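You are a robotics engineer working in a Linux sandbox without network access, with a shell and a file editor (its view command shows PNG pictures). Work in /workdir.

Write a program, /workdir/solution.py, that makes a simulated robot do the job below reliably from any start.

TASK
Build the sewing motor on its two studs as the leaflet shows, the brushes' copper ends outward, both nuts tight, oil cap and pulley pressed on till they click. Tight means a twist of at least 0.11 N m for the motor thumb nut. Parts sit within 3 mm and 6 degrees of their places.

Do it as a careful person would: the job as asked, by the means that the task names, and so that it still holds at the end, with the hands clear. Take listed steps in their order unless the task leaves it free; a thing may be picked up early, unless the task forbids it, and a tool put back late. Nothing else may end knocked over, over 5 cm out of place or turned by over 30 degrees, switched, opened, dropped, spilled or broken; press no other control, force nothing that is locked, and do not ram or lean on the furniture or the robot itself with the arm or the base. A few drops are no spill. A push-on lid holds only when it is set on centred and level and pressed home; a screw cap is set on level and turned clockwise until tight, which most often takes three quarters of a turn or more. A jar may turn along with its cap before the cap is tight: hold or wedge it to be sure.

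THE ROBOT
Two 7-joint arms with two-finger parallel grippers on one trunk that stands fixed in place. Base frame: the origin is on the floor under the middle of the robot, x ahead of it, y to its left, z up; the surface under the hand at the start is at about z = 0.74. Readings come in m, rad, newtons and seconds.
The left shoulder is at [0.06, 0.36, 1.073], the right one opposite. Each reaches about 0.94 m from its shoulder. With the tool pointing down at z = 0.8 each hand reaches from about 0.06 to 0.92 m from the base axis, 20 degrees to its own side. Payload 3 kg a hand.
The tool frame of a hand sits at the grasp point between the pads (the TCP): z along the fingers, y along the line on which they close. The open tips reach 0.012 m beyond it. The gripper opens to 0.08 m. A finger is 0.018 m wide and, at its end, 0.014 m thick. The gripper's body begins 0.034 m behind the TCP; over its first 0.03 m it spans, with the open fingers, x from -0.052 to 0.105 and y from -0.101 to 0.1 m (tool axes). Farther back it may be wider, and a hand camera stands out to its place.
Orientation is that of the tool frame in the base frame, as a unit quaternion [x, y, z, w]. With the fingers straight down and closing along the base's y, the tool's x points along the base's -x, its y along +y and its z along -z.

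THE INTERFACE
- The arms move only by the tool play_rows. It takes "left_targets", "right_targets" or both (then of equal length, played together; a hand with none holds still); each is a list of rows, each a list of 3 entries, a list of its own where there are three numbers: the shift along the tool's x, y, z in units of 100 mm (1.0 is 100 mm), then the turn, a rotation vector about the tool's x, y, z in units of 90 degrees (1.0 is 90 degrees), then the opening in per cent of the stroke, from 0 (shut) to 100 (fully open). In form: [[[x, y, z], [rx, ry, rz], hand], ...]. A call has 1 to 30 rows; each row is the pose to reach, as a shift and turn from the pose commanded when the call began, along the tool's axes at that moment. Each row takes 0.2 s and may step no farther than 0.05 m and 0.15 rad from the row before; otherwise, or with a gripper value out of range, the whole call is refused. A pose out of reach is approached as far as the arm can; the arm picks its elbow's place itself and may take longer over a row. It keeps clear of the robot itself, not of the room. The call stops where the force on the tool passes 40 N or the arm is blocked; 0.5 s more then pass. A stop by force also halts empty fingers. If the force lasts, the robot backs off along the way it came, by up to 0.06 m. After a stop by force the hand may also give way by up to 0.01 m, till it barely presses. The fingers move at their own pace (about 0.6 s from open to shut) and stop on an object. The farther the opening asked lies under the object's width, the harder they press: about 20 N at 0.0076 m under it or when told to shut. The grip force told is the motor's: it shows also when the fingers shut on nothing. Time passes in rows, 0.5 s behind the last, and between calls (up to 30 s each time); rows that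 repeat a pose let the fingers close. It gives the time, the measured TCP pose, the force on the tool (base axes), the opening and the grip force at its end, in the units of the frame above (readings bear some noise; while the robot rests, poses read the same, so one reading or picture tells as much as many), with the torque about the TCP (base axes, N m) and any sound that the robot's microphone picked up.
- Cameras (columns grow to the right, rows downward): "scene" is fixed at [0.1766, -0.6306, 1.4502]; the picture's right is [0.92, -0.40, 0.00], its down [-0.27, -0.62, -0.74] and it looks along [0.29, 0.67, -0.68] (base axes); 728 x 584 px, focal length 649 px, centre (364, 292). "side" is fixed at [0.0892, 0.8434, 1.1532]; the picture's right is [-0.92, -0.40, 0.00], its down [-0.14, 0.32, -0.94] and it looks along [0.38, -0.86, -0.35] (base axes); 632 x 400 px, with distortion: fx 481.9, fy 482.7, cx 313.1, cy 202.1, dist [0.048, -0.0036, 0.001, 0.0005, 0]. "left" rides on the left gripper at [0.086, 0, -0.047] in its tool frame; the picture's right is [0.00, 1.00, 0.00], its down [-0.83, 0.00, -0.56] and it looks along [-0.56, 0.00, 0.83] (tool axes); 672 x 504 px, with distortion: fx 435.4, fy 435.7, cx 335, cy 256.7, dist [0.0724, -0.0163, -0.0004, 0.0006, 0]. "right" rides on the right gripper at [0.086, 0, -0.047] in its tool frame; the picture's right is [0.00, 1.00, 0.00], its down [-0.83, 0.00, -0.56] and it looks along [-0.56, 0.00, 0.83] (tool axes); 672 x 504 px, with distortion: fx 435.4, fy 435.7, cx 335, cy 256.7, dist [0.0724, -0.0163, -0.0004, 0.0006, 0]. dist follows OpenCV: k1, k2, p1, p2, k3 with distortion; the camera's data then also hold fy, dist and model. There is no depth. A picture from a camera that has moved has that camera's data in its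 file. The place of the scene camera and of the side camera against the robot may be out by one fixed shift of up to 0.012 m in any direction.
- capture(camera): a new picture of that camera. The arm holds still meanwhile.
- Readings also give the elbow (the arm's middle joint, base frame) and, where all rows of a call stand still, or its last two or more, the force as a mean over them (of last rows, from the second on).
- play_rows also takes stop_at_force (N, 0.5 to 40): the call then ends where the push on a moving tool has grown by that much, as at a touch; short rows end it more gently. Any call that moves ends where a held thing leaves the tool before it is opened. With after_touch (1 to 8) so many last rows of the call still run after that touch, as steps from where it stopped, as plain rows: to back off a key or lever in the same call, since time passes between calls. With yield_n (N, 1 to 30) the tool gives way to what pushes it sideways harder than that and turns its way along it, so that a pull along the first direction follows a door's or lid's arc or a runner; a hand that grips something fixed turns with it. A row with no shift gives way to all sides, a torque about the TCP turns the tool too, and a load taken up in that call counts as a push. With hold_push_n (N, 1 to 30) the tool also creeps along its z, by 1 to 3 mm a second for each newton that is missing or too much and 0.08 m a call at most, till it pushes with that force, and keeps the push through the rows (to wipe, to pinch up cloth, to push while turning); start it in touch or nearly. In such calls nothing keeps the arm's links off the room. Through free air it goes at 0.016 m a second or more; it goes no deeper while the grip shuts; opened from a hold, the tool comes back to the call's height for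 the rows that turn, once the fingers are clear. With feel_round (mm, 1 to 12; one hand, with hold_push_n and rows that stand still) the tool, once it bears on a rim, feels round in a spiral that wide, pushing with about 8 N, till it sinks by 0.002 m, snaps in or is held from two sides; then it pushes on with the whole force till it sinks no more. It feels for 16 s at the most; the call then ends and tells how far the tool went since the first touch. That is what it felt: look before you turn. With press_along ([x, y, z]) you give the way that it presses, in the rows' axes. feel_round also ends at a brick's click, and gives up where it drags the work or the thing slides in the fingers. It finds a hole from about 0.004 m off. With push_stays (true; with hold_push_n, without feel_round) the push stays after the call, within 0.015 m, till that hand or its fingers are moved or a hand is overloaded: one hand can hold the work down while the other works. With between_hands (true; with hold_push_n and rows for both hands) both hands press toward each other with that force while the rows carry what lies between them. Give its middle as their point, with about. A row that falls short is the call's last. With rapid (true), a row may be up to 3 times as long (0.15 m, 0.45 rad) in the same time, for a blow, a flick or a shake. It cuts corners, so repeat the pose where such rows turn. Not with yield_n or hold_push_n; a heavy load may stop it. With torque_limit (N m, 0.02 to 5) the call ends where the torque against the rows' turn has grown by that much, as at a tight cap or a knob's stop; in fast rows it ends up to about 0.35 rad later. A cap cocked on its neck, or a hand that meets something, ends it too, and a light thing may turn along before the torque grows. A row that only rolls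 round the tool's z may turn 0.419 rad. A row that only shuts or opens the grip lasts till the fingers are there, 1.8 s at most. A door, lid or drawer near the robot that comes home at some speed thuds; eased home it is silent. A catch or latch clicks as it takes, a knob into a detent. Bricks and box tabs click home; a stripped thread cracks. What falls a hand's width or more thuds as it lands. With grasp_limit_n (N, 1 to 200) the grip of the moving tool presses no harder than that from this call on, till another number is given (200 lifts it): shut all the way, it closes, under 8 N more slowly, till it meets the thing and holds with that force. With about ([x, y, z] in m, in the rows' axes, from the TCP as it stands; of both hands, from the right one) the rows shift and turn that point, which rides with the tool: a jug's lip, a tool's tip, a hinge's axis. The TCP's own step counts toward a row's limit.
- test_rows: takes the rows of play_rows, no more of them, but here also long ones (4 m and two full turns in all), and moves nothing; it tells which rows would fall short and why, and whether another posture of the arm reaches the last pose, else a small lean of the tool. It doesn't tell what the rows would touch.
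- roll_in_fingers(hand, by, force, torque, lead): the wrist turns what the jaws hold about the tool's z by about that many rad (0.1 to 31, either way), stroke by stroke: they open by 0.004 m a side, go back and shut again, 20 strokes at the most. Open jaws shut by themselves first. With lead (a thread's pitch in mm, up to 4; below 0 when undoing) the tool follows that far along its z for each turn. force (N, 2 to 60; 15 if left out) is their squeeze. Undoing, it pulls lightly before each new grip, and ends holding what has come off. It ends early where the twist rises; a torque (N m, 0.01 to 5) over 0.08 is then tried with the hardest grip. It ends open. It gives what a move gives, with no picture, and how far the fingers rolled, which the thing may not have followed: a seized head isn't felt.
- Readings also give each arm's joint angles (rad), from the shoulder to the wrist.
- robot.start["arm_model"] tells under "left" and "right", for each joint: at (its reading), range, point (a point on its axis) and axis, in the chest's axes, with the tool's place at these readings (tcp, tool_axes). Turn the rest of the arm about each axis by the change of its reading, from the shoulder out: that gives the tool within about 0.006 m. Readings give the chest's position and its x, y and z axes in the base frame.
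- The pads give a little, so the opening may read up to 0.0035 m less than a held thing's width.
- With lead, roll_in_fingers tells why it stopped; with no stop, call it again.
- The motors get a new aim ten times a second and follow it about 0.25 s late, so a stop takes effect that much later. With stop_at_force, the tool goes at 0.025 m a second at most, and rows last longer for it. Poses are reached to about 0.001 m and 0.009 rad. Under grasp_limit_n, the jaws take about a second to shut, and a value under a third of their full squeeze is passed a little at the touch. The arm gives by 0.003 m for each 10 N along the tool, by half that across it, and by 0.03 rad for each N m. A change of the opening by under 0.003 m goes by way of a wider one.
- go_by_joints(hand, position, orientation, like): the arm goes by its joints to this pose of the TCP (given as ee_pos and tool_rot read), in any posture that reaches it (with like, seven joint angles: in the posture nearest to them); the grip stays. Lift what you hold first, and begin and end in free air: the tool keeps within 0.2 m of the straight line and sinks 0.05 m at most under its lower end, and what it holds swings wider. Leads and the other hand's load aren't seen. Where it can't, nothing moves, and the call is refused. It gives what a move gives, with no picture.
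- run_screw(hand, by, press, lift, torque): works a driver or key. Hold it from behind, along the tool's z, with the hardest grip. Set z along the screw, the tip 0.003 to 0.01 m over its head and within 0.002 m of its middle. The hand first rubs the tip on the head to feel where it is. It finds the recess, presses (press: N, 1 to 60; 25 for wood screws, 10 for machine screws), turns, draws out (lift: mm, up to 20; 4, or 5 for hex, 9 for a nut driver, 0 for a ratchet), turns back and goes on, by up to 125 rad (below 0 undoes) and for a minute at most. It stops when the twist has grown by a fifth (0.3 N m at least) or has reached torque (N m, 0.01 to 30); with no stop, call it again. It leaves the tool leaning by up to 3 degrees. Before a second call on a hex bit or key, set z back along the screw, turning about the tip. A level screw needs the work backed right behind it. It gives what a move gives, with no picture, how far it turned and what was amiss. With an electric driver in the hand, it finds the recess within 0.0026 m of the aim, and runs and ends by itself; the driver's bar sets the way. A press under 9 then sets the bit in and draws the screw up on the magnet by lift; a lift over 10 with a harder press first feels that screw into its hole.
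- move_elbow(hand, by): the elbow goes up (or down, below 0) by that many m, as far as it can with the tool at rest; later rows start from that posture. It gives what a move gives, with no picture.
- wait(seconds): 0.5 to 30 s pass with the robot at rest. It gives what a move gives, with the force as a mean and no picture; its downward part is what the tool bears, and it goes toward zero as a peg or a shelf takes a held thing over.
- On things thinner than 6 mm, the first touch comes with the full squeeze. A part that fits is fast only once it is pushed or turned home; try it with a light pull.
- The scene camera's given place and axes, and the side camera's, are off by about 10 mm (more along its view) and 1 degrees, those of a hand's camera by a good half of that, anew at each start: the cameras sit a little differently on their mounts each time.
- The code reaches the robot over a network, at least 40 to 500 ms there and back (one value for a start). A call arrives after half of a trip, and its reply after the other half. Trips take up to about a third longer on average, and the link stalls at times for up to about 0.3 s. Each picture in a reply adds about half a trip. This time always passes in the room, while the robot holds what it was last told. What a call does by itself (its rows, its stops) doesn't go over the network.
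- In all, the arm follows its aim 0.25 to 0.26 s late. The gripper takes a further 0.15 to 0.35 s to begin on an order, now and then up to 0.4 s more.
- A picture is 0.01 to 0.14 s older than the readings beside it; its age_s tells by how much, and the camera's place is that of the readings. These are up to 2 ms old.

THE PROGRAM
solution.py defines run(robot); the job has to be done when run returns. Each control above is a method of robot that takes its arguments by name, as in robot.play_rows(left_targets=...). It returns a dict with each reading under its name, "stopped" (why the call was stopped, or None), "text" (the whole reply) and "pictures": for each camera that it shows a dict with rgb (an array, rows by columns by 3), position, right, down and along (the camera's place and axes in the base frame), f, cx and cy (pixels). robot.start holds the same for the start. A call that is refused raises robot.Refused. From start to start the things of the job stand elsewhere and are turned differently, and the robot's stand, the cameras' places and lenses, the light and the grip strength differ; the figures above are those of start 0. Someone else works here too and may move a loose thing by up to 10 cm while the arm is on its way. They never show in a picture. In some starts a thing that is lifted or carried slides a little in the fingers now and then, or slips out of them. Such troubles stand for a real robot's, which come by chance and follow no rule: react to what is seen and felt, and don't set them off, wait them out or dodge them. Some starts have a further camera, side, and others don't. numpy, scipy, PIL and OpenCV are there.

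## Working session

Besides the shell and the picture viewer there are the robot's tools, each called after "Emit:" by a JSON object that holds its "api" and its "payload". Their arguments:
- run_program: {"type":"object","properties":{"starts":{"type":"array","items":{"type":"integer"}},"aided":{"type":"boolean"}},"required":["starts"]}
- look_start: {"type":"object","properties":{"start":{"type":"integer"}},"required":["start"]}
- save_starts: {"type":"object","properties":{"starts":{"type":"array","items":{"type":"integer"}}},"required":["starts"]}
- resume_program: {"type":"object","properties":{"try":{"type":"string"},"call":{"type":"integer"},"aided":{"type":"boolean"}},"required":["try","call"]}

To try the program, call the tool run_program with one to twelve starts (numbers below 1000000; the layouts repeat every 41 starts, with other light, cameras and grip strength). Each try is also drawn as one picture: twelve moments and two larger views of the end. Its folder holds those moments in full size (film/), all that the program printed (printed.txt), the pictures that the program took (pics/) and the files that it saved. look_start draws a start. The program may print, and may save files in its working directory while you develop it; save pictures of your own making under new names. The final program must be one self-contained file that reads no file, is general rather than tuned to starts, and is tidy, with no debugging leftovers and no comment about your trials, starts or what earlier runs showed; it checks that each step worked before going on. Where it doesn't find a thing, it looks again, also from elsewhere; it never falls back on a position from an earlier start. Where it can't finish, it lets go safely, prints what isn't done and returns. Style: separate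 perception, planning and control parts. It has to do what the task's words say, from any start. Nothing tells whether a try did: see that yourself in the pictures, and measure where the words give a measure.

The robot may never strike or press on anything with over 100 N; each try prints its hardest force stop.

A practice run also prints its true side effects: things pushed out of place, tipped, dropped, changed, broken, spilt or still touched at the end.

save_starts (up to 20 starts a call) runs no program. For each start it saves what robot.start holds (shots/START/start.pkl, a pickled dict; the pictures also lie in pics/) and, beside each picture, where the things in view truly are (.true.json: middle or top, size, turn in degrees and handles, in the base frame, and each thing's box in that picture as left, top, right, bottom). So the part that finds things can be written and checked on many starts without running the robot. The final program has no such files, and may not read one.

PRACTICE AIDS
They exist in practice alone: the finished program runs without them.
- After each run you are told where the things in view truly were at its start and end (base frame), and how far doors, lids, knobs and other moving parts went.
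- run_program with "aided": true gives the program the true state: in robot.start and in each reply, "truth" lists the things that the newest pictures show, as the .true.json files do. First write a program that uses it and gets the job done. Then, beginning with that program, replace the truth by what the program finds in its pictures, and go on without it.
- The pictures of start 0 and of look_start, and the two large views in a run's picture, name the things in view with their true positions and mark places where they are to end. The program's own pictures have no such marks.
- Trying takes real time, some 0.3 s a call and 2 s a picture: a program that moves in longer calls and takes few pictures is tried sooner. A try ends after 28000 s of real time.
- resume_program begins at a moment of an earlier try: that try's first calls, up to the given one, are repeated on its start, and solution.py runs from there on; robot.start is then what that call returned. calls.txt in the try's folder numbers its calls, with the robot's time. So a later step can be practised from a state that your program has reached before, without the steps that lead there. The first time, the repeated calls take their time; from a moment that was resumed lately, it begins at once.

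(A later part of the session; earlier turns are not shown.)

View /tmp/m.png

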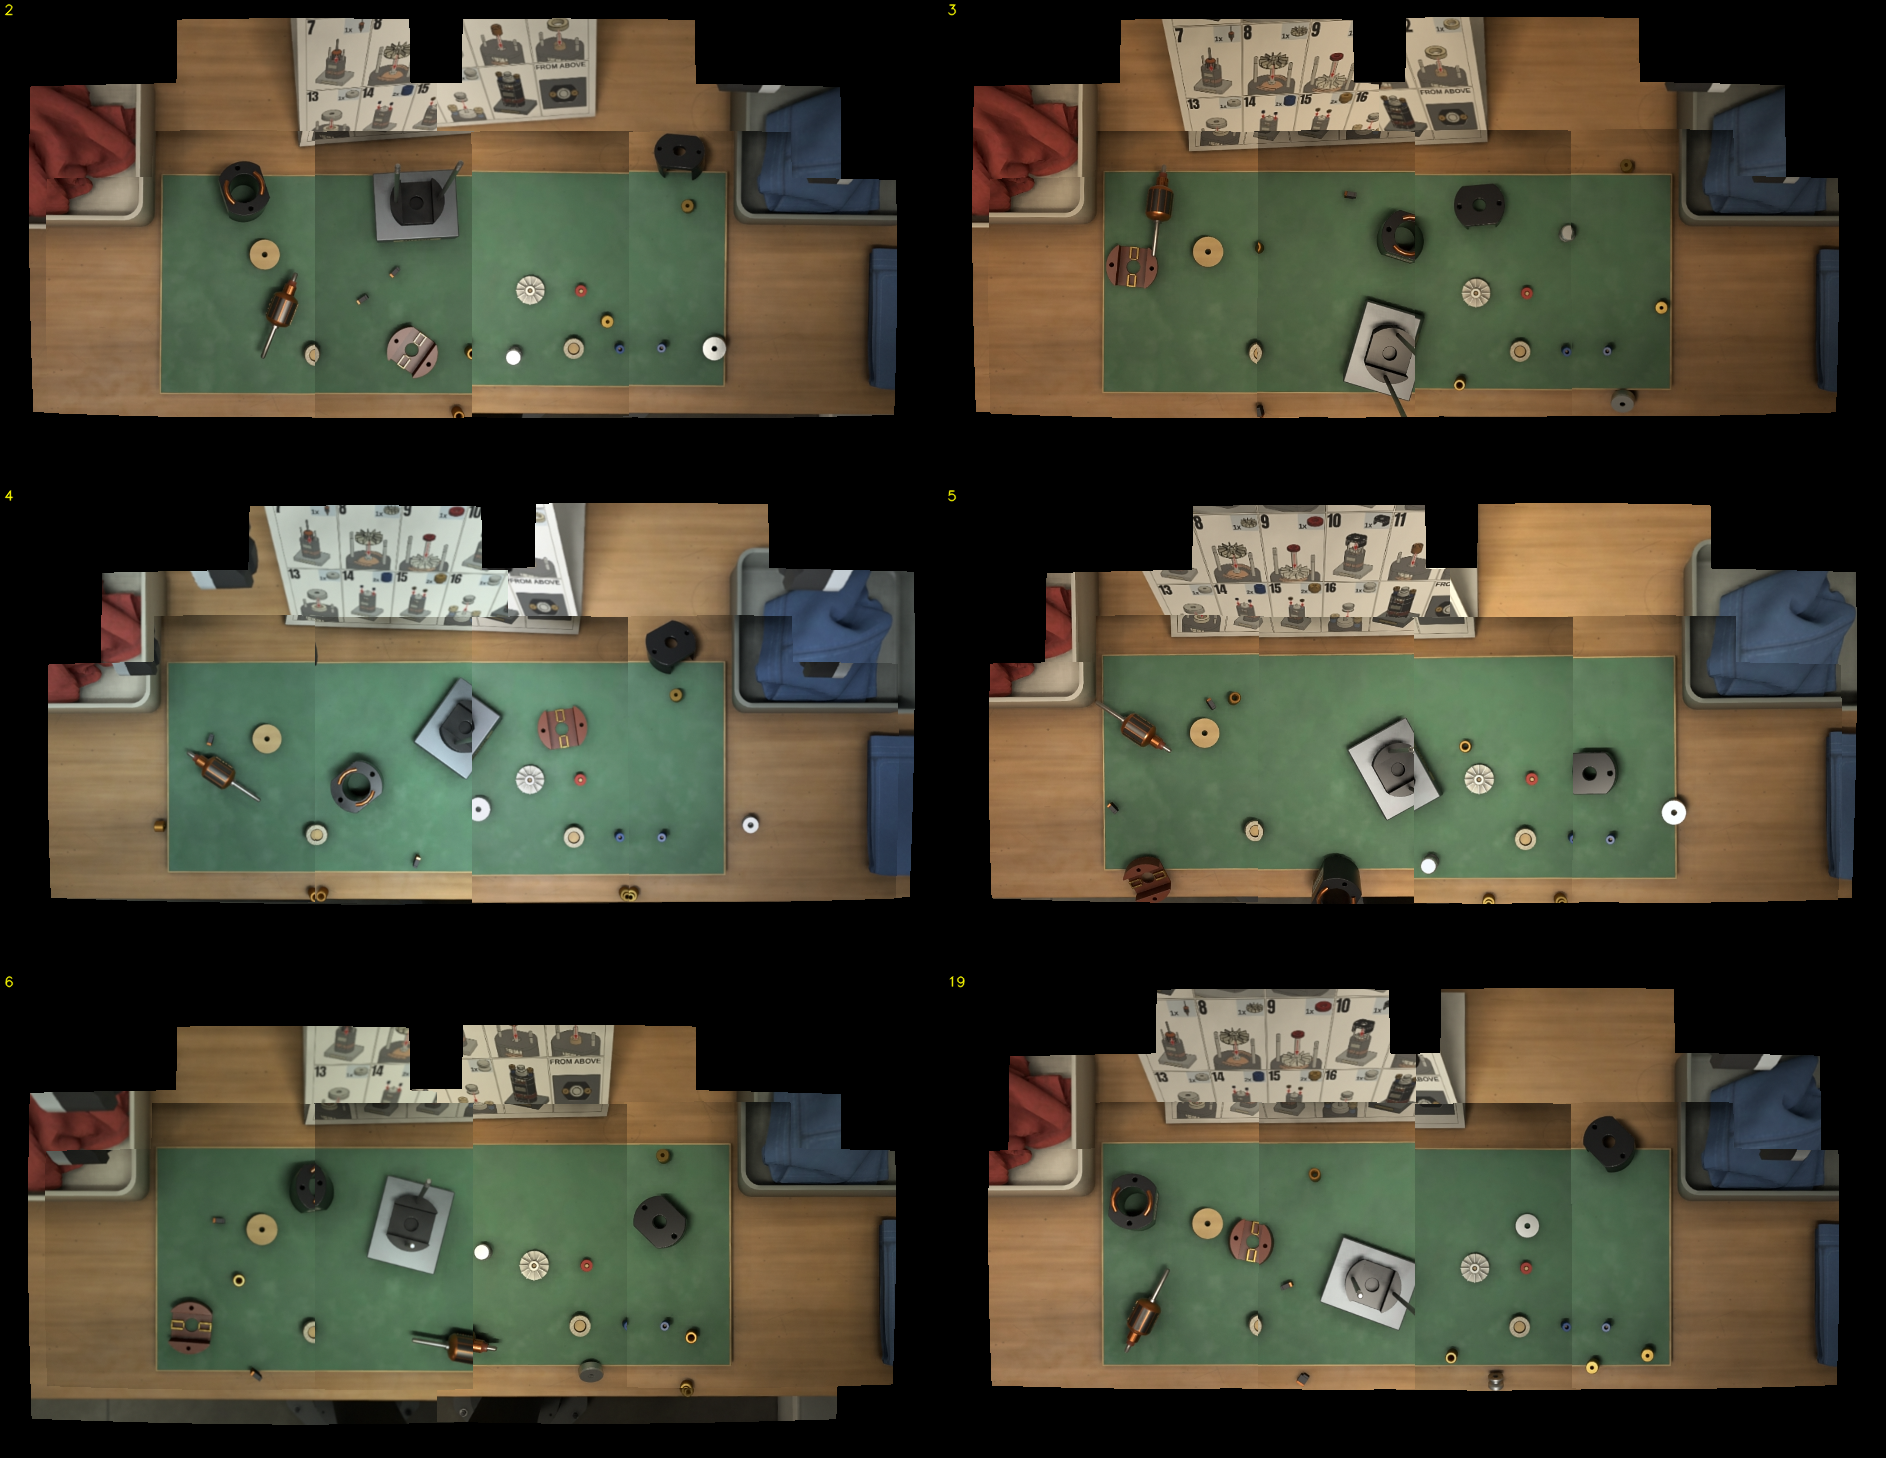

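```bash
cd /workdir; ls; ls src dev runs; wc -l src/* dev/*.py; cat src/a_head.py src/b_geom.py
```

```text
dev
pics
runs
shots
solution.py
src
start0
dev:
__pycache__
ba.py
cal1.py
cal2.py
cal3.py
cal4.py
head.py
lib0.py
lib1.py
mont.py
shapes0.py
stats.py
tool.py

runs:
003_start0
004_start0
005_start0
006_start0
007_start0
008_start0
009_start19
009_start2
009_start3
009_start4
009_start5
009_start6

src:
a_head.py
b_geom.py
d_view.py
f_kin.py
   17 src/a_head.py
  205 src/b_geom.py
  113 src/d_view.py
   71 src/f_kin.py
   76 dev/ba.py
   16 dev/cal1.py
   60 dev/cal2.py
   16 dev/cal3.py
   36 dev/cal4.py
    2 dev/head.py
   49 dev/lib0.py
   10 dev/lib1.py
   11 dev/mont.py
   40 dev/shapes0.py
   21 dev/stats.py
   19 dev/tool.py
  762 total
"""Builds the sewing motor on its two studs, in the order of the leaflet.

Sections: geometry (frames and part shapes), perception (pictures, finding and measuring parts),
planning (reach and clearance), control (arm moves) and the job itself.
Lengths are in metres; the part drawings are in millimetres.
"""
import itertools

import cv2
import numpy as np
from scipy import ndimage
from scipy.spatial.transform import Rotation

MM = 0.001
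TABLE_Z = 0.740
BOARD_Z = 0.752
X, Y, Z = np.eye(3)


# ======================================================================================
# Geometry: frames
# ======================================================================================

def unit(v):
    v = np.asarray(v, float)
    return v / np.maximum(np.linalg.norm(v, axis=-1, keepdims=True), 1e-12)


def turn(vector):
    return Rotation.from_rotvec(vector).as_matrix()


def turn_vector(R):
    return Rotation.from_matrix(R).as_rotvec()


def frame(p=(0, 0, 0), R=None):
    T = np.eye(4)
    T[:3, 3] = p
    if R is not None:
        T[:3, :3] = R
    return T


def upright(p, yaw=0.0):
    return frame(p, turn(Z * yaw))


def inverse(T):
    return frame(-T[:3, :3].T @ T[:3, 3], T[:3, :3].T)


def apply(T, points):
    return np.asarray(points) @ T[:3, :3].T + T[:3, 3]


def shifted(T, by):
    return frame(T[:3, 3] + by, T[:3, :3])


def nudged(T, step):
    """T after a shift step[:3] and a turn step[3:] about its own origin, both in the outer axes."""
    return frame(T[:3, 3] + step[:3], turn(step[3:]) @ T[:3, :3])


def gap_between(A, B):
    """Distance and angle between two frames."""
    return (np.linalg.norm(A[:3, 3] - B[:3, 3]), np.linalg.norm(turn_vector(A[:3, :3].T @ B[:3, :3])))


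def yaw_of(T):
    return np.arctan2(T[1, 0], T[0, 0])


def tilt_of(T):
    return np.arccos(np.clip(T[2, 2], -1, 1))


def wrap(angle, period=2 * np.pi):
    return (angle + period / 2) % period - period / 2


def swing(a, b):
    """The smallest turn that takes direction a to direction b."""
    a, b = unit(a), unit(b)
    axis = np.cross(a, b)
    if np.linalg.norm(axis) < 1e-9 and a @ b < 0:
        return turn(np.pi * unit(np.cross(a, X if abs(a[0]) < 0.9 else Y)))
    return turn(unit(axis) * np.arctan2(np.linalg.norm(axis), a @ b))


def in_polygon(polygon, x, y):
    inside = np.zeros(np.shape(x), bool)
    for (x0, y0), (x1, y1) in zip(polygon, np.roll(polygon, -1, axis=0)):
        if y0 != y1:
            inside ^= ((y0 > y) != (y1 > y)) & (x < x0 + (y - y0) * (x1 - x0) / (y1 - y0))
    return inside


# ======================================================================================
# Geometry: solids, drawn in millimetres
# ======================================================================================

def line_edge(a, b, pitch=1.5):
    """Points along a straight edge, each with its direction (n x 6)."""
    a, b = np.array(a, float), np.array(b, float)
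    n = max(2, int(np.linalg.norm(b - a) / pitch))
    return np.c_[a + np.outer((np.arange(n) + 0.5) / n, b - a), np.tile(unit(b - a), (n, 1))]


def ring_edge(radius, z, at=(0, 0), pitch=1.5):
    n = max(20, int(2 * np.pi * radius / pitch))
    a = (np.arange(n) + 0.5) * 2 * np.pi / n
    return np.c_[at[0] + radius * np.cos(a), at[1] + radius * np.sin(a), np.full(n, z), -np.sin(a), np.cos(a), 0 * a]


def limb_edges(a, b, at, eye):
    """The two outlines, seen from eye, of the cone between the profile points a and b (radius, z)."""
    (r0, z0), (r1, z1) = a, b
    if abs(z1 - z0) < 2:
        return []
    d = eye[:2] - at
    cosine = (r0 + (r1 - r0) * (eye[2] - z0) / (z1 - z0)) / max(np.linalg.norm(d), 1e-9)
    if abs(cosine) >= 1:
        return []
    angles = np.arctan2(d[1], d[0]) + np.arccos(cosine) * np.array([1, -1])
    return [line_edge([at[0] + r0 * np.cos(t), at[1] + r0 * np.sin(t), z0],
                      [at[0] + r1 * np.cos(t), at[1] + r1 * np.sin(t), z1]) for t in angles]


class Lathe:
    """A closed profile of (radius, z) points turned about a vertical axis; a third entry marks a smooth corner."""

    def __init__(self, profile, at=(0, 0)):
        self.profile = np.array([p[:2] for p in profile], float)
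        self.at = np.array(at, float)
        self.rings = [ring_edge(p[0], p[1], at) for p in profile if len(p) == 2 and p[0] > 0]

    def edges(self, eye):
        out = list(self.rings)
        for a, b in zip(self.profile, self.profile[1:]):
            if b[1] > a[1] and max(a[0], b[0]) > 0:
                out += limb_edges(a, b, self.at, eye)
        return out

    def inside(self, P):
        return in_polygon(self.profile, np.hypot(P[:, 0] - self.at[0], P[:, 1] - self.at[1]), P[:, 2])


class Block:
    """A box, with its corners cut off by a round wall if radius is given, and with bores (x, y, radius, depth)."""

    def __init__(self, x, y, z, radius=None, bores=()):
        self.x, self.y, self.z, self.radius, self.bores = x, y, z, radius, bores
        edges = []
        for h in z:
            edges += [line_edge([x[0], v, h], [x[1], v, h]) for v in y]
            edges += [line_edge([u, y[0], h], [u, y[1], h]) for u in x]
        corners = list(itertools.product(x, y))
        if radius:
            edges += [ring_edge(radius, h) for h in z]
            corners += [(s * np.sqrt(radius ** 2 - v * v), v) for v in y for s in (1, -1) if abs(v) < radius]
            corners += [(u, s * np.sqrt(radius ** 2 - u * u)) for u in x for s in (1, -1) if abs(u) < radius]
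        edges += [line_edge([u, v, z[0]], [u, v, z[1]]) for u, v in corners]
        for u, v, r, depth in bores:
            edges += [ring_edge(r, z[1], (u, v)), ring_edge(r, z[1] - depth, (u, v))]
        self.fixed = self.within_outline(np.vstack(edges))

    def within_outline(self, E):
        return E[self.in_outline(E, 0.01)]

    def in_outline(self, P, margin=0.0):
        ok = np.ones(len(P), bool)
        for k, (low, high) in enumerate((self.x, self.y, self.z)):
            ok &= (P[:, k] > low - margin) & (P[:, k] < high + margin)
        if self.radius:
            ok &= np.hypot(P[:, 0], P[:, 1]) < self.radius + margin
        return ok

    def edges(self, eye):
        limbs = limb_edges((self.radius, self.z[0]), (self.radius, self.z[1]), np.zeros(2), eye) if self.radius else []
        return [self.fixed] + [self.within_outline(E) for E in limbs]

    def inside(self, P):
        ok = self.in_outline(P)
        for u, v, r, depth in self.bores:
            ok &= (np.hypot(P[:, 0] - u, P[:, 1] - v) > r) | (P[:, 2] < self.z[1] - depth)
        return ok


class Shape:
    """A part: solids in its own frame. It tells which of its edges a camera sees."""

    SIGHT_STEPS = np.r_[0.4, 0.8, np.cumsum(np.linspace(0.6, 3.5, 64)) + 0.8]

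    def __init__(self, *solids):
        self.solids = solids
        self.points = np.vstack([E[:, :3] for s in solids for E in s.edges(np.array([0, 0, 1e6]))]) * MM
        self.low, self.high = self.points.min(0), self.points.max(0)
        self.middle = (self.low + self.high) / 2
        self.radius = np.linalg.norm(self.points - self.middle, axis=1).max()

    def inside(self, points):
        near = np.flatnonzero(np.all((points > self.low) & (points < self.high), axis=1))
        out = np.zeros(len(points), bool)
        P = points[near] / MM
        for solid in self.solids:
            out[near] |= solid.inside(P)
        return out

    def hides(self, points, eye):
        """For each point, whether this shape stands between it and the eye (own frame)."""
        ways = unit(eye - points)
        skip = np.maximum(0, np.sum((self.middle - points) * ways, axis=1) - self.radius)
        steps = skip[:, None] + self.SIGHT_STEPS[self.SIGHT_STEPS * MM < 2 * self.radius] * MM
        probes = points[:, None] + steps[..., None] * ways[:, None]
        return self.inside(probes.reshape(-1, 3)).reshape(steps.shape).any(axis=1)

    def seen_edges(self, eye):
        E = np.vstack([E for solid in self.solids for E in solid.edges(eye / MM)])
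        E[:, :3] *= MM
        return E[~self.hides(E[:, :3], eye)]
```

```bash
cd /workdir; cat src/d_view.py src/f_kin.py
```

```text
# ======================================================================================
# Perception: pictures and edge fitting
# ======================================================================================

class View:
    """One picture, with the lens and the place of its camera (x right, y down, z along)."""

    def __init__(self, picture):
        self.rgb = np.asarray(picture["rgb"])
        axes = np.array([picture["right"], picture["down"], picture["along"]], float).T
        self.told = frame(picture["position"], Rotation.from_matrix(axes).as_matrix())
        self.pose = self.told
        self.focal = np.array([picture["f"], picture.get("fy", picture["f"])])
        self.centre = np.array([picture["cx"], picture["cy"]])
        self.dist = np.array(picture.get("dist", np.zeros(5)), float)
        self.usable = np.zeros(self.rgb.shape[:2], np.uint8)
        self.usable[4:-3, 3:-3] = 1
        self._slopes = None

    @property
    def eye(self):
        return self.pose[:3, 3]

    def project(self, points, pose=None):
        P = apply(inverse(self.pose if pose is None else pose), points)
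        x, y = np.moveaxis(np.clip(P[..., :2] / np.maximum(P[..., 2:], 1e-3), -1.5, 1.5), -1, 0)
        k1, k2, p1, p2, k3 = self.dist
        r2 = x * x + y * y
        gain = 1 + r2 * (k1 + r2 * (k2 + r2 * k3))
        return np.stack([x * gain + 2 * p1 * x * y + p2 * (r2 + 2 * x * x),
                         y * gain + 2 * p2 * x * y + p1 * (r2 + 2 * y * y)], -1) * self.focal + self.centre

    def rays(self, pixels):
        K = np.array([[self.focal[0], 0, self.centre[0]], [0, self.focal[1], self.centre[1]], [0, 0, 1]])
        flat = cv2.undistortPoints(np.array(pixels, float).reshape(-1, 1, 2), K, self.dist).reshape(-1, 2)
        return unit(np.c_[flat, np.ones(len(flat))] @ self.pose[:3, :3].T)

    def on_plane(self, pixels, z):
        rays = self.rays(pixels)
        return self.eye + rays * ((z - self.eye[2]) / np.minimum(rays[:, 2:], -1e-3))

    @staticmethod
    def sample(image, pixels):
        pixels = np.asarray(pixels, np.float32)
        flat = pixels.reshape(-1, 2)
        padded = np.zeros((max(1, -(-len(flat) // 1024)) * 1024, 2), np.float32)
        padded[:len(flat)] = flat
        out = cv2.remap(image, padded.reshape(-1, 1024, 2), None, cv2.INTER_LINEAR)
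        return out.reshape((-1,) + image.shape[2:])[:len(flat)].reshape(pixels.shape[:-1] + image.shape[2:])

    def shows(self, pixels):
        return self.sample(self.usable, pixels) > 0

    def edge_strength(self, pixels, normals):
        """How sharply the colour changes across the normals at these pixels; about 1 for a plain edge."""
        if self._slopes is None:
            smooth = cv2.GaussianBlur(self.rgb.astype(np.float32), (0, 0), 0.7)
            scale = 0.045 * (cv2.GaussianBlur(smooth.mean(2), (0, 0), 6) + 45)[..., None]
            self._slopes = [cv2.Scharr(smooth, cv2.CV_32F, *d) / (32 * scale) for d in ((1, 0), (0, 1))]
        gx, gy = (self.sample(g, pixels) for g in self._slopes)
        nx, ny = normals[..., :1], normals[..., 1:]
        across = np.sum((gx * nx + gy * ny) ** 2, -1)
        along = np.sum((gy * nx - gx * ny) ** 2, -1)
        return np.sqrt(np.maximum(across - 2 * along, 0) / 3)


class Outline:
    """The edges of a shape that one view should show, and where the picture has them."""

    def __init__(self, view, shape, pose, screens=(), most=600):
        self.view = view
        edges = shape.seen_edges(apply(inverse(pose), view.eye))
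        edges = edges[view.shows(view.project(apply(pose, edges[:, :3])))]
        edges = edges[::1 + len(edges) // most]
        for other, place in screens:
            edges = edges[~other.hides(apply(inverse(place) @ pose, edges[:, :3]), apply(inverse(place), view.eye))]
        self.points, self.ways = edges[:, :3], edges[:, 3:]

    def placed(self, pose):
        pixels = self.view.project(apply(pose, self.points))
        ways = unit(self.view.project(apply(pose, self.points + 1e-4 * self.ways)) - pixels)
        return pixels, np.c_[-ways[:, 1], ways[:, 0]]

    def match(self, pose, reach):
        """For each edge point: its normal, the nearest edge in the picture within reach pixels, and a weight."""
        pixels, normals = self.placed(pose)
        steps = np.arange(-reach - 1, reach + 1.01, 0.5)
        S = self.view.edge_strength(pixels[:, None] + steps[:, None] * normals[:, None], normals[:, None])
        peak = (S[:, 1:-1] >= S[:, :-2]) & (S[:, 1:-1] > S[:, 2:])
        merit = peak * S[:, 1:-1] / (S[:, 1:-1] + 1) * np.exp(-(steps[1:-1] / reach) ** 2)
        rows, k = np.arange(len(S)), merit.argmax(1) + 1
        before, best, after = S[rows, k - 1], S[rows, k], S[rows, k + 1]
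        offset = steps[k] + 0.25 * np.clip((before - after) / np.minimum(before - 2 * best + after, -1e-6), -1, 1)
        weight = np.clip(best - 0.25, 0, 1) * (merit.max(1) > 0)
        return normals, pixels + offset[:, None] * normals, weight

    def support(self, pose):
        """For each edge point, how well the picture bears it out (0 to 1)."""
        normals, found, weight = self.match(pose, 2)
        miss = np.sum((found - self.placed(pose)[0]) * normals, 1)
        return weight * np.exp(-(miss / 1.2) ** 2)


def robust_step(misses, weights, slopes, scale, prior, offset):
    """One Gauss-Newton step that plays down stray edges; prior is each unknown's spread about -offset."""
    step = np.zeros(slopes.shape[1])
    for _ in range(3):
        w = weights / (1 + ((misses - slopes @ step) / scale) ** 2) ** 2
        normal = slopes.T @ (slopes * w[:, None]) + np.diag(1 / prior ** 2)
        step = np.linalg.solve(normal, slopes.T @ (w * misses) - offset / prior ** 2)
    return step


# ======================================================================================
# Planning: reach
# ======================================================================================

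def grip_axes(heading, lean=0.0):
    """Tool axes with the fingers down and the camera towards heading; a lean raises the camera's side."""
    return turn(Z * heading) @ turn(Y * -lean) @ np.diag([1.0, -1.0, -1.0])


class Chain:
    """The joints of one arm."""

    def __init__(self, model, chest):
        self.home = np.array(model["at"])
        self.low, self.high = np.array(model["range"]).T
        self.axes = unit(model["axis"])
        self.pivots = np.array(model["point"]) + chest
        self.tool = frame(np.array(model["tcp"]) + chest, np.array(model["tool_axes"]).T)
        self.side = np.sign(self.pivots[0, 1])
        self.cross = np.array([np.cross(np.eye(3), a) for a in self.axes])

    def links(self, Q):
        """For postures Q (n x 7): how each link has moved from the home posture (n x 7 x 4 x 4)."""
        a = (Q - self.home)[..., None, None]
        steps = np.zeros(Q.shape + (4, 4))
        steps[..., :3, :3] = np.eye(3) + np.sin(a) * self.cross + (1 - np.cos(a)) * (self.cross @ self.cross)
        steps[..., :3, 3] = self.pivots - (steps[..., :3, :3] @ self.pivots[..., None])[..., 0]
        steps[..., 3, 3] = 1
        for k in range(1, 7):
            steps[:, k] = steps[:, k - 1] @ steps[:, k]
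        return steps

    def tools(self, Q):
        return self.links(Q)[:, 6] @ self.tool

    def solve(self, poses, Q, rounds=25, ease=0.0):
        """Postures near Q that put the tool at poses, and which of them do; ease steers clear of the limits."""
        Q = np.array(Q, float)
        for k in range(rounds + 1):
            L = self.links(Q)
            T = L[:, 6] @ self.tool
            miss = np.c_[poses[:, :3, 3] - T[:, :3, 3], turn_vector(poses[:, :3, :3] @ T[:, :3, :3].transpose(0, 2, 1))]
            if k == rounds or (not ease and np.abs(miss).max() < 1e-4):
                return Q, np.abs(miss).max(1) < 1e-3
            axes = (L[..., :3, :3] @ self.axes[..., None])[..., 0]
            pivots = (L[..., :3, :3] @ self.pivots[..., None])[..., 0] + L[..., :3, 3]
            J = np.concatenate([np.cross(axes, T[:, None, :3, 3] - pivots), axes], -1)
            pull = np.zeros_like(Q)
            if ease and k < rounds - 4:
                pull = ease * (np.maximum(self.low + 0.6 - Q, 0) - np.maximum(Q - self.high + 0.6, 0))
                pull[:, 2] -= 0.05 * ease * Q[:, 2]
            Jt = J.transpose(0, 2, 1)
            wanted = miss[..., None] - Jt @ pull[..., None]
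            step = pull + (J @ np.linalg.solve(Jt @ J + 3e-4 * np.eye(6), wanted))[..., 0]
            step /= np.maximum(1, np.abs(step).max(1, keepdims=True) / 0.45)
            Q = np.clip(Q + step, self.low, self.high)

    def slack(self, Q):
        """How far the postures stay from the joints' limits and from a straight elbow."""
        return np.minimum(np.minimum(Q - self.low, self.high - Q).min(-1), Q[..., 3] - 0.45)

    def seeds(self, pose):
        """Elbow-up postures from which to look for a pose."""
        way = pose[:3, 3] - 0.2 * pose[:3, 2] - self.pivots[0]
        bearing = -self.side * np.arctan2(way[1], way[0])
        spin = wrap(bearing + self.side * (yaw_of(pose) + np.pi) + 0.8) - 0.8
        spins = [spin] + [s for s in (spin - 2 * np.pi, spin + 2 * np.pi) if self.low[6] - 0.7 < s < self.high[6] + 0.7]
        return np.clip([[bearing - swivel, 0.3, swivel, 2.0, 0, 0.8, s] for s in spins for swivel in (0, 0.9, -0.9)],
                       self.low, self.high)
```

```bash
cd /workdir; cat dev/lib0.py dev/lib1.py dev/head.py dev/mont.py dev/tool.py dev/ba.py dev/shapes0.py; cat solution.py
```

```text
import numpy as np, cv2, pickle, time
from scipy.spatial.transform import Rotation as Rot
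np.set_printoptions(precision=4,suppress=True,linewidth=200)
def down(yaw=0.0,tilt=0.0):
    """tilt>0: camera side up"""
    return Rot.from_euler('z', yaw).as_matrix() @ np.diag([-1.0, 1.0, -1.0]) @ Rot.from_euler('y', tilt).as_matrix()
class Arm:
    def __init__(s, robot, name):
        s.robot, s.name = robot, name
        s.read(robot.start); s.grip = min(100,robot.start[name+'_width']/0.0008); s.cp, s.cR = s.p.copy(), s.R.copy()
    def read(s, r):
        s.r = r
        s.p = np.array(r[s.name+'_ee_pos']); s.R = Rot.from_quat(r[s.name+'_tool_rot']).as_matrix()
        s.F=np.array(r[s.name+'_force']); s.w=r[s.name+'_width']; s.q=np.array(r[s.name+'_joint angles'])
    def sync(s): s.cp,s.cR=s.p.copy(),s.R.copy()
    def move(s, p=None, R=None, grip=None, step=0.045, hold=0, **kw):
        R = s.cR if R is None else R
        p = s.cp if p is None else np.array(p,float)
        if grip is not None: s.grip = grip
        while True:
            d = s.cR.T @ (p-s.cp); w = Rot.from_matrix(s.cR.T @ R).as_rotvec()
            n = int(max(1, np.ceil(np.linalg.norm(d)/step), np.ceil(np.linalg.norm(w)/0.14)))
            m = min(n, 30-hold)
            rows = [[list(d*10*k/n), list(w/(np.pi/2)*k/n), s.grip] for k in range(1, m+1)]
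            if m==n: rows+=[rows[-1]]*hold
            r = s.robot.play_rows(**{s.name+'_targets': rows}, **kw)
            s.read(r)
            s.cp=s.cp+s.cR@d*m/n; s.cR=s.cR@Rot.from_rotvec(w*m/n).as_matrix()
            if r['stopped']: s.sync()
            if m == n or r['stopped']: return r
    def joints(s,p,R,like=None):
        kw={} if like is None else dict(like=list(like))
        r=s.robot.go_by_joints(hand=s.name,position=list(p),orientation=list(Rot.from_matrix(R).as_quat()),**kw)
        s.read(r); s.cp,s.cR=np.array(p,float),R.copy(); return r
    def wait(s,t=0.5): s.read(s.robot.wait(seconds=t))
    def err(s): return np.round((s.p-s.cp)*1000,1), np.round(Rot.from_matrix(s.R@s.cR.T).as_rotvec()*1000,0)
    def snap(s):
        c=s.robot.capture(camera=s.name)['pictures'][s.name]; c['tcp']=(s.p.copy(),s.R.copy()); c['hand']=s.name; c['width']=s.w; return c
CAM = np.array([0.086, 0, -0.047])
def cam_pose(target, along, dist, right=(0,1,0)):
    a = np.array(along, float); a /= np.linalg.norm(a)
    r = np.array(right, float); r -= a*(r@a); r /= np.linalg.norm(r)
    d = np.cross(a, r)
    C = np.array([[0,1,0],[-0.8275,0,-0.5614],[-0.5614,0,0.8275]])
    R = np.array([r,d,a]).T @ C
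    R = Rot.from_matrix(R).as_matrix()
    return np.array(target)-a*dist - R@CAM, R
def aim(target,R,dist):
    return np.array(target)-R@(CAM+np.array([-0.5614,0,0.8275])*dist)
exec(open('/workdir/dev/lib0.py').read())
for f in ['a_head','b_geom','f_kin']: exec(open(f'/workdir/src/{f}.py').read())
def chain(robot,h): return Chain(robot.start['arm_model'][h],np.array(robot.start['chest position']))
def ik(A,p,R):
    C=chain(A.robot,A.name); T=frame(p,R); S=np.vstack([C.seeds(T),A.q]); Q,ok=C.solve(np.tile(T,(len(S),1,1)),S,ease=0.6)
    sc=np.minimum(C.slack(Q),0.5)-0.1*np.abs(Q[:,2])-0.02*np.abs(Q-A.q).sum(1)-10*~ok
    return Q[sc.argmax()],ok[sc.argmax()]
def go(A,p,R):
    q,ok=ik(A,p,R); assert ok,(p,R)
    t=A.r['clock']; r=A.joints(p,R,q); return q,r['clock']-t
import sys; sys.path.insert(0,'/workdir/dev')
from lib0 import *
import numpy as np, cv2
def mont(ims,cols,path='/tmp/m.png',labels=None,scale=1.0):
    ims=[cv2.resize(i,None,fx=scale,fy=scale,interpolation=cv2.INTER_AREA if scale<1 else cv2.INTER_CUBIC) if scale!=1 else i.copy() for i in ims]
    h=max(i.shape[0] for i in ims); w=max(i.shape[1] for i in ims)
    rows=(len(ims)+cols-1)//cols
    W=np.zeros((rows*h,cols*w,3),np.uint8)
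    for k,i in enumerate(ims):
        i=np.ascontiguousarray(i if i.ndim==3 else np.dstack([i]*3))
        if labels: cv2.putText(i,str(labels[k]),(4,14),0,0.45,(255,255,0),1,cv2.LINE_AA)
        W[(k//cols)*h:(k//cols)*h+i.shape[0],(k%cols)*w:(k%cols)*w+i.shape[1]]=i
    cv2.imwrite(path,W[...,::-1])
import sys,pickle,glob,json,time
sys.path.insert(0,'/workdir/dev')
from mont import mont
for f in ['a_head','b_geom','d_view']: exec(open(f'/workdir/src/{f}.py').read())
np.set_printoptions(precision=4,suppress=True,linewidth=200)
def overlay(v,items,zoom=2,box=None,col=(0,255,255)):
    pts=[Outline(v,s,T,most=3000).placed(T)[0] for s,T in items]
    P=np.vstack(pts)
    if box is None:
        lo=np.maximum(P.min(0)-15,0).astype(int); hi=(P.max(0)+15).astype(int)
    else: lo,hi=np.array(box[:2]),np.array(box[2:])
    im=v.rgb[lo[1]:hi[1],lo[0]:hi[0]]
    im=(255*(im/255.)**0.7).astype(np.uint8)
    if zoom>20: zoom=zoom/max(im.shape[:2])
    im=cv2.resize(im,None,fx=zoom,fy=zoom,interpolation=cv2.INTER_CUBIC)
    for p in P:
        q=(p-lo+0.5)*zoom-0.5
        cv2.circle(im,(int(q[0]*16),int(q[1]*16)),14,col,-1,cv2.LINE_AA,4)
    return im
exec(open('/workdir/dev/tool.py').read())
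class Item:
    def __init__(s,build,T,params=None,dof=(0,1,5),name=''):
        s.build,s.T,s.params,s.dof,s.name=build,T,dict(params or {}),list(dof),name
    def shape(s,**kw): return s.build(**{**{k:v+1.2345e-3 for k,v in s.params.items()},**{k:v+1.2345e-3 for k,v in kw.items()}})
def alledges(sh,eye): 
    E=np.vstack([E for so in sh.solids for E in so.edges(eye/MM)]); E[:,:3]*=MM; return E
def ba(V,items,mounts,reaches,free_mount=True,per_view=0,per_view_rot=0,free_shape=True,verbose=False,screens=True,lens=None):
    """V: views with .hand; mounts: dict hand->4x4"""
    hands=sorted(mounts)
    for v in V:
        if not hasattr(v,'off'): v.off=np.zeros(6)
    def setpose(v):
        v.pose=nudged(v.told@mounts[v.hand],v.off)
        if lens is not None:
            if not hasattr(v,'l0'): v.l0=(v.focal.copy(),v.centre.copy(),v.dist.copy())
            setlens(v,lens[v.hand])
    def setlens(v,l):
        v.focal=v.l0[0]*(1+np.array([l[0],l[0]+l[4]])); v.centre=v.l0[1]+l[1:3]*435; v.dist=v.l0[2]+np.r_[l[3],0,0,0,0]
    for reach in reaches:
        idx={};n=0;prior=[]
        for h in hands: idx[h]=n;n+=11;prior+=[0.01 if free_mount else 1e-8]*6+(list(lens['prior']) if lens else [1e-9]*5)
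        for i,it in enumerate(items):
            idx[i]=n;n+=6+len(it.params);prior+=[(0.01 if k<3 else 0.1) if k in it.dof else 1e-8 for k in range(6)]+[1.0 if free_shape and reach<=5 else 1e-6]*len(it.params)
        off0=n
        for v in V: n+=6;prior+=[per_view or 1e-9]*3+[per_view_rot or 1e-9]*3
        offset=np.r_[np.zeros(off0),np.concatenate([v.off for v in V])]
        M=[];W=[];J=[];tag=[]
        shapes=[it.shape() for it in items]
        for i,it in enumerate(items):
            sh=shapes[i]; var=[it.shape(**{k:val+1e-4}) for k,val in it.params.items()] if free_shape and reach<=5 else []
            for vi,v in enumerate(V):
                setpose(v)
                eye=apply(inverse(it.T),v.eye)
                E=alledges(sh,eye); px=v.project(apply(it.T,E[:,:3]))
                keep=np.flatnonzero(v.shows(px)); 
                if len(keep)<10: continue
                keep=keep[~sh.hides(E[keep,:3],eye)]
                if screens:
                    for j,o in enumerate(items):
                        if j!=i and len(keep): keep=keep[~shapes[j].hides(apply(inverse(o.T)@it.T,E[keep,:3]),apply(inverse(o.T),v.eye))]
                if len(keep)<10: continue
                O=Outline.__new__(Outline);O.view=v;O.points=E[keep,:3];O.ways=E[keep,3:]
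                nrm,found,w=O.match(it.T,reach); P=apply(it.T,O.points); px=v.project(P)
                j=np.zeros((len(P),n)); e=1e-6
                d=lambda q:np.sum((q-px)*nrm,1)
                for k in range(6):
                    st=np.zeros(6);st[k]=e
                    j[:,idx[v.hand]+k]=d(v.project(P,v.pose@nudged(np.eye(4),st)))/e
                    j[:,idx[i]+k]=d(v.project(apply(nudged(it.T,st),O.points)))/e
                    j[:,off0+6*vi+k]=d(v.project(P,nudged(v.pose,st)))/e
                if lens:
                    for k in range(5):
                        setlens(v,lens[v.hand]+np.eye(5)[k]*e); j[:,idx[v.hand]+6+k]=d(v.project(P))/e
                    setlens(v,lens[v.hand])
                for k,s2 in enumerate(var):
                    E2=alledges(s2,eye)
                    if len(E2)==len(E): j[:,idx[i]+6+k]=d(v.project(apply(it.T,E2[keep,:3])))/1e-4
                M.append(d(found));W.append(w);J.append(j);tag.append((i,vi))
        m,w,j=np.concatenate(M),np.concatenate(W),np.vstack(J)
        st=robust_step(m,w,j,max(1.0,reach*0.5),np.array(prior),offset)
        for h in hands: mounts[h]=mounts[h]@nudged(np.eye(4),st[idx[h]:idx[h]+6])
        if lens:
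            for h in hands: lens[h]=lens[h]+st[idx[h]+6:idx[h]+11]
        for i,it in enumerate(items):
            it.T=nudged(it.T,st[idx[i]:idx[i]+6])
            for k,key in enumerate(it.params): it.params[key]+=st[idx[i]+6+k]
        for vi,v in enumerate(V): v.off=v.off+st[off0+6*vi:off0+6*vi+6]; setpose(v)
        if verbose: print(reach,'med',np.median(np.abs(m[w>0.5])).round(3),len(m))
    return np.median(np.abs(m[w>0.5]))
def show(items,mounts=None):
    for h,m in (mounts or {}).items(): print(h,m[:3,3]*1000,turn_vector(m[:3,:3])*1000)
    for it in items: print(it.name,it.T[:3,3],'yaw %.2f tilt %.2f'%(np.degrees(yaw_of(it.T)),np.degrees(tilt_of(it.T))),{k:round(float(v),2) for k,v in it.params.items()})
NOM=frame([0.086,0,-0.047],Rotation.from_matrix(np.array([[0,1,0],[-0.8273,0,-0.5618],[-0.5618,0,0.8273]]).T).as_matrix())
def mk(c,hand=None):
    v=View(c); v.hand=hand or c['hand']; v.tool=frame(c['tcp'][0],v.told[:3,:3]@NOM[:3,:3].T); v.tcp=frame(*c['tcp']); v.told=v.tool@NOM; v.pose=v.told; return v
STUD=27.0
def tube(ro,ri,h,c=0.0):
    return Lathe([(ri,0),(ro,0),(ro,h-c),(ro-c,h),(ri,h)] if c else [(ri,0),(ro,0),(ro,h),(ri,h)])
def base(hp=18,hf=26,hc=34,gap=19,rp=8.3,dp=6,st=27,rs=2.5,top=146,R=34,W=27):
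    return Shape(Block((-55,55),(-45,45),(0,hp)),Block((-35,35),(-W,W),(hp,hf),R,[(0,0,rp,dp)]),
      Block((gap,35),(-W,W),(hf,hc),R),Block((-35,-gap),(-W,W),(hf,hc),R),
      *[Lathe([(0,hc),(rs,hc),(rs,top-1,0),(rs-0.8,top),(0,top)],(s*st,0)) for s in (1,-1)])
class Lines:
    def __init__(s,*ls): s.e=[line_edge(a,b,0.4) for a,b in ls]
    def edges(s,eye): return s.e
    def inside(s,P): return np.zeros(len(P),bool)
def fingers(w,xs=8.8,yb=9.5,yo=14.5,zt=11.4,xo=8.8,sb=0.0,so=0.0):
    h=w/2; L=[]
    for s in (1,-1):
        L+=[([8,s*(h+2),zt],[8,s*(h+8),zt]),([xs,s*(h+yb+sb),-2],[xs,s*(h+yb),8]),([xo,s*(h+yo+so),-2],[xo,s*(h+yo),8])]
    return Shape(Lines(*L))
def base2(lx=55,ly=45,hp=20,hf=30,hc=40,gap=19.3,rp=8.5,dp=6,st=27,rs=2.5,top=146,R=34,W=27,z0=0.3):
    return Shape(Block((-lx,lx),(-ly,ly),(z0,hp)),Block((-35,35),(-W,W),(hp,hf),R,[(0,0,rp,dp)]),
      Block((gap,35),(-W,W),(hf,hc),R),Block((-35,-gap),(-W,W),(hf,hc),R),
      *[Lathe([(0,hc),(rs,hc),(rs,top-1.2,0),(rs-0.8,top),(0,top)],(s*st,0)) for s in (1,-1)])
def plate(R=34,W=27,hf=4,h=16,gap=19,rb=9,rh=3.2,st=26.5,xi=3.3,xo=5.3,hh=8,y0=11.5,y1=25.5,y2=27,y3=10):
    s=[Block((-35,35),(-W,W),(0,hf),R,[(0,0,rb,hf)])]
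    for k in (1,-1):
        s+=[Block(sorted((k*gap,k*35)),(-W,W),(hf,h),R,[(k*st,0,rh,h)])]
        s+=[Block(sorted((j*xi,j*xo)),sorted((k*y0,k*y2)),(hf,hh)) for j in(1,-1)]
        s+=[Block((-xi,xi),sorted((k*y1,k*y2)),(hf,hh)),Block((-xi,xi),sorted((k*y3,k*y0)),(hf,hh))]
    return Shape(*s)
def field(R=33.5,W=27,h=44,rb=18,rh=3.2,st=26.5):
    return Shape(Block((-35,35),(-W,W),(0,h),R,[(0,0,rb,h),(st,0,rh,h),(-st,0,rh,h)]))
def shield(R=34,W=27,h=25,t=7,gap=21,rb=8.5,rh=3.2,st=26.5):
    return Shape(Block((-35,35),(-W,W),(h-t,h),R,[(0,0,rb,t),(st,0,rh,t),(-st,0,rh,t)]),Block((gap,35),(-W,W),(0,h-t),R),Block((-35,-gap),(-W,W),(0,h-t),R))
def armature(rs=3,z1=12,z2=18,z3=30,z4=37,z5=68,z6=76,z7=79,rc=7.5,rb=17,L=122):
    return Shape(Lathe([(0,0),(1.5,0),(rs,2,0),(rs,z1),(4.5,z1),(rc-1,z2),(rc,z2+1,0),(rc,z3),(14,z3+3,0),(rb,z4),(rb,z5),(14,z6-3,0),(5,z6),(5,z7),(rs,z7),(rs,L-2,0),(1.5,L),(0,L)]))
def brush(w=3,l0=-8,l1=5.5,l2=8,h=12,lc=-5.5): return Shape(Block((-w,w),(l0,lc),(0,h)),Block((-w,w),(lc,l1),(0,h)),Block((-w,w),(l1,l2),(3,h)))
def bush(ro=8,h=14,c=1,ri=3.3,rc=5): return Shape(Lathe([(ri,0),(ro-c,0),(ro,c),(ro,h-c),(ro-c,h),(rc,h),(ri,h-(rc-ri))]))
def cap(ro=17,h=10,c=1,ri=4): return Shape(Lathe([(ro-1,0),(ro,0),(ro,h-c),(ro-c,h),(ri,h),(ri,h-1),(ro-1,h-1)]))
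def pulley(ro=11,h=15,c=1,t=3,rg=7): return Shape(Lathe([(0,0),(ro,0),(ro,2),(rg,h/2-1),(rg,h/2+0.1,0),(ro,h-t),(ro,h-c),(ro-c,h),(0,h)]))
def nut(ro=9,h=13,hb=5,ri=2.7,rn=6): return Shape(Lathe([(ri,0),(rn,0),(rn,hb),(ro,hb),(ro,h),(ri,h)]))
def fan(ro=19,t=1.5,rh=6.5,h=9,ri=3.4): return Shape(Lathe([(ri,0),(ro,0),(ro,t),(rh,t),(rh,h),(ri,h)]))
def tub(ro,ri,h,c=0.6): return Shape(tube(ro,ri,h,c))
exec(open('/workdir/dev/lib1.py').read())
def run(robot):
    t0=time.time()
    L=Arm(robot,'left'); R=Arm(robot,'right')
    fan=[t['centre'] for t in robot.start['truth'] if t['name']=='cooling fan'][0]
    c=np.array([fan[0]+0.01,fan[1]+0.085,0.752]); out=[]
    top=down(0,np.radians(34.2))
    for A,sg in ((L,1),(R,-1)): A.move([A.p[0]-0.05,0.3*sg,1.12])
    for A,sg in ((L,1),(R,-1)):
        for t,d in [([0.52,0.2*sg,0.752],0.5),(c+[0.02,0.11*sg,0],0.36),(c+[0.02,0.33*sg,0],0.36)]:
            q,dt=go(A,aim(t,top,d),top); e=A.err(); A.wait()
            out.append(A.snap())
            if len(out)<3: print(np.abs(q-A.q).max().round(2),round(dt,1),*e,*A.err())
    pickle.dump(out,open('looks.pkl','wb'))
    print(time.strftime('%X'),round(time.time()-t0))
```

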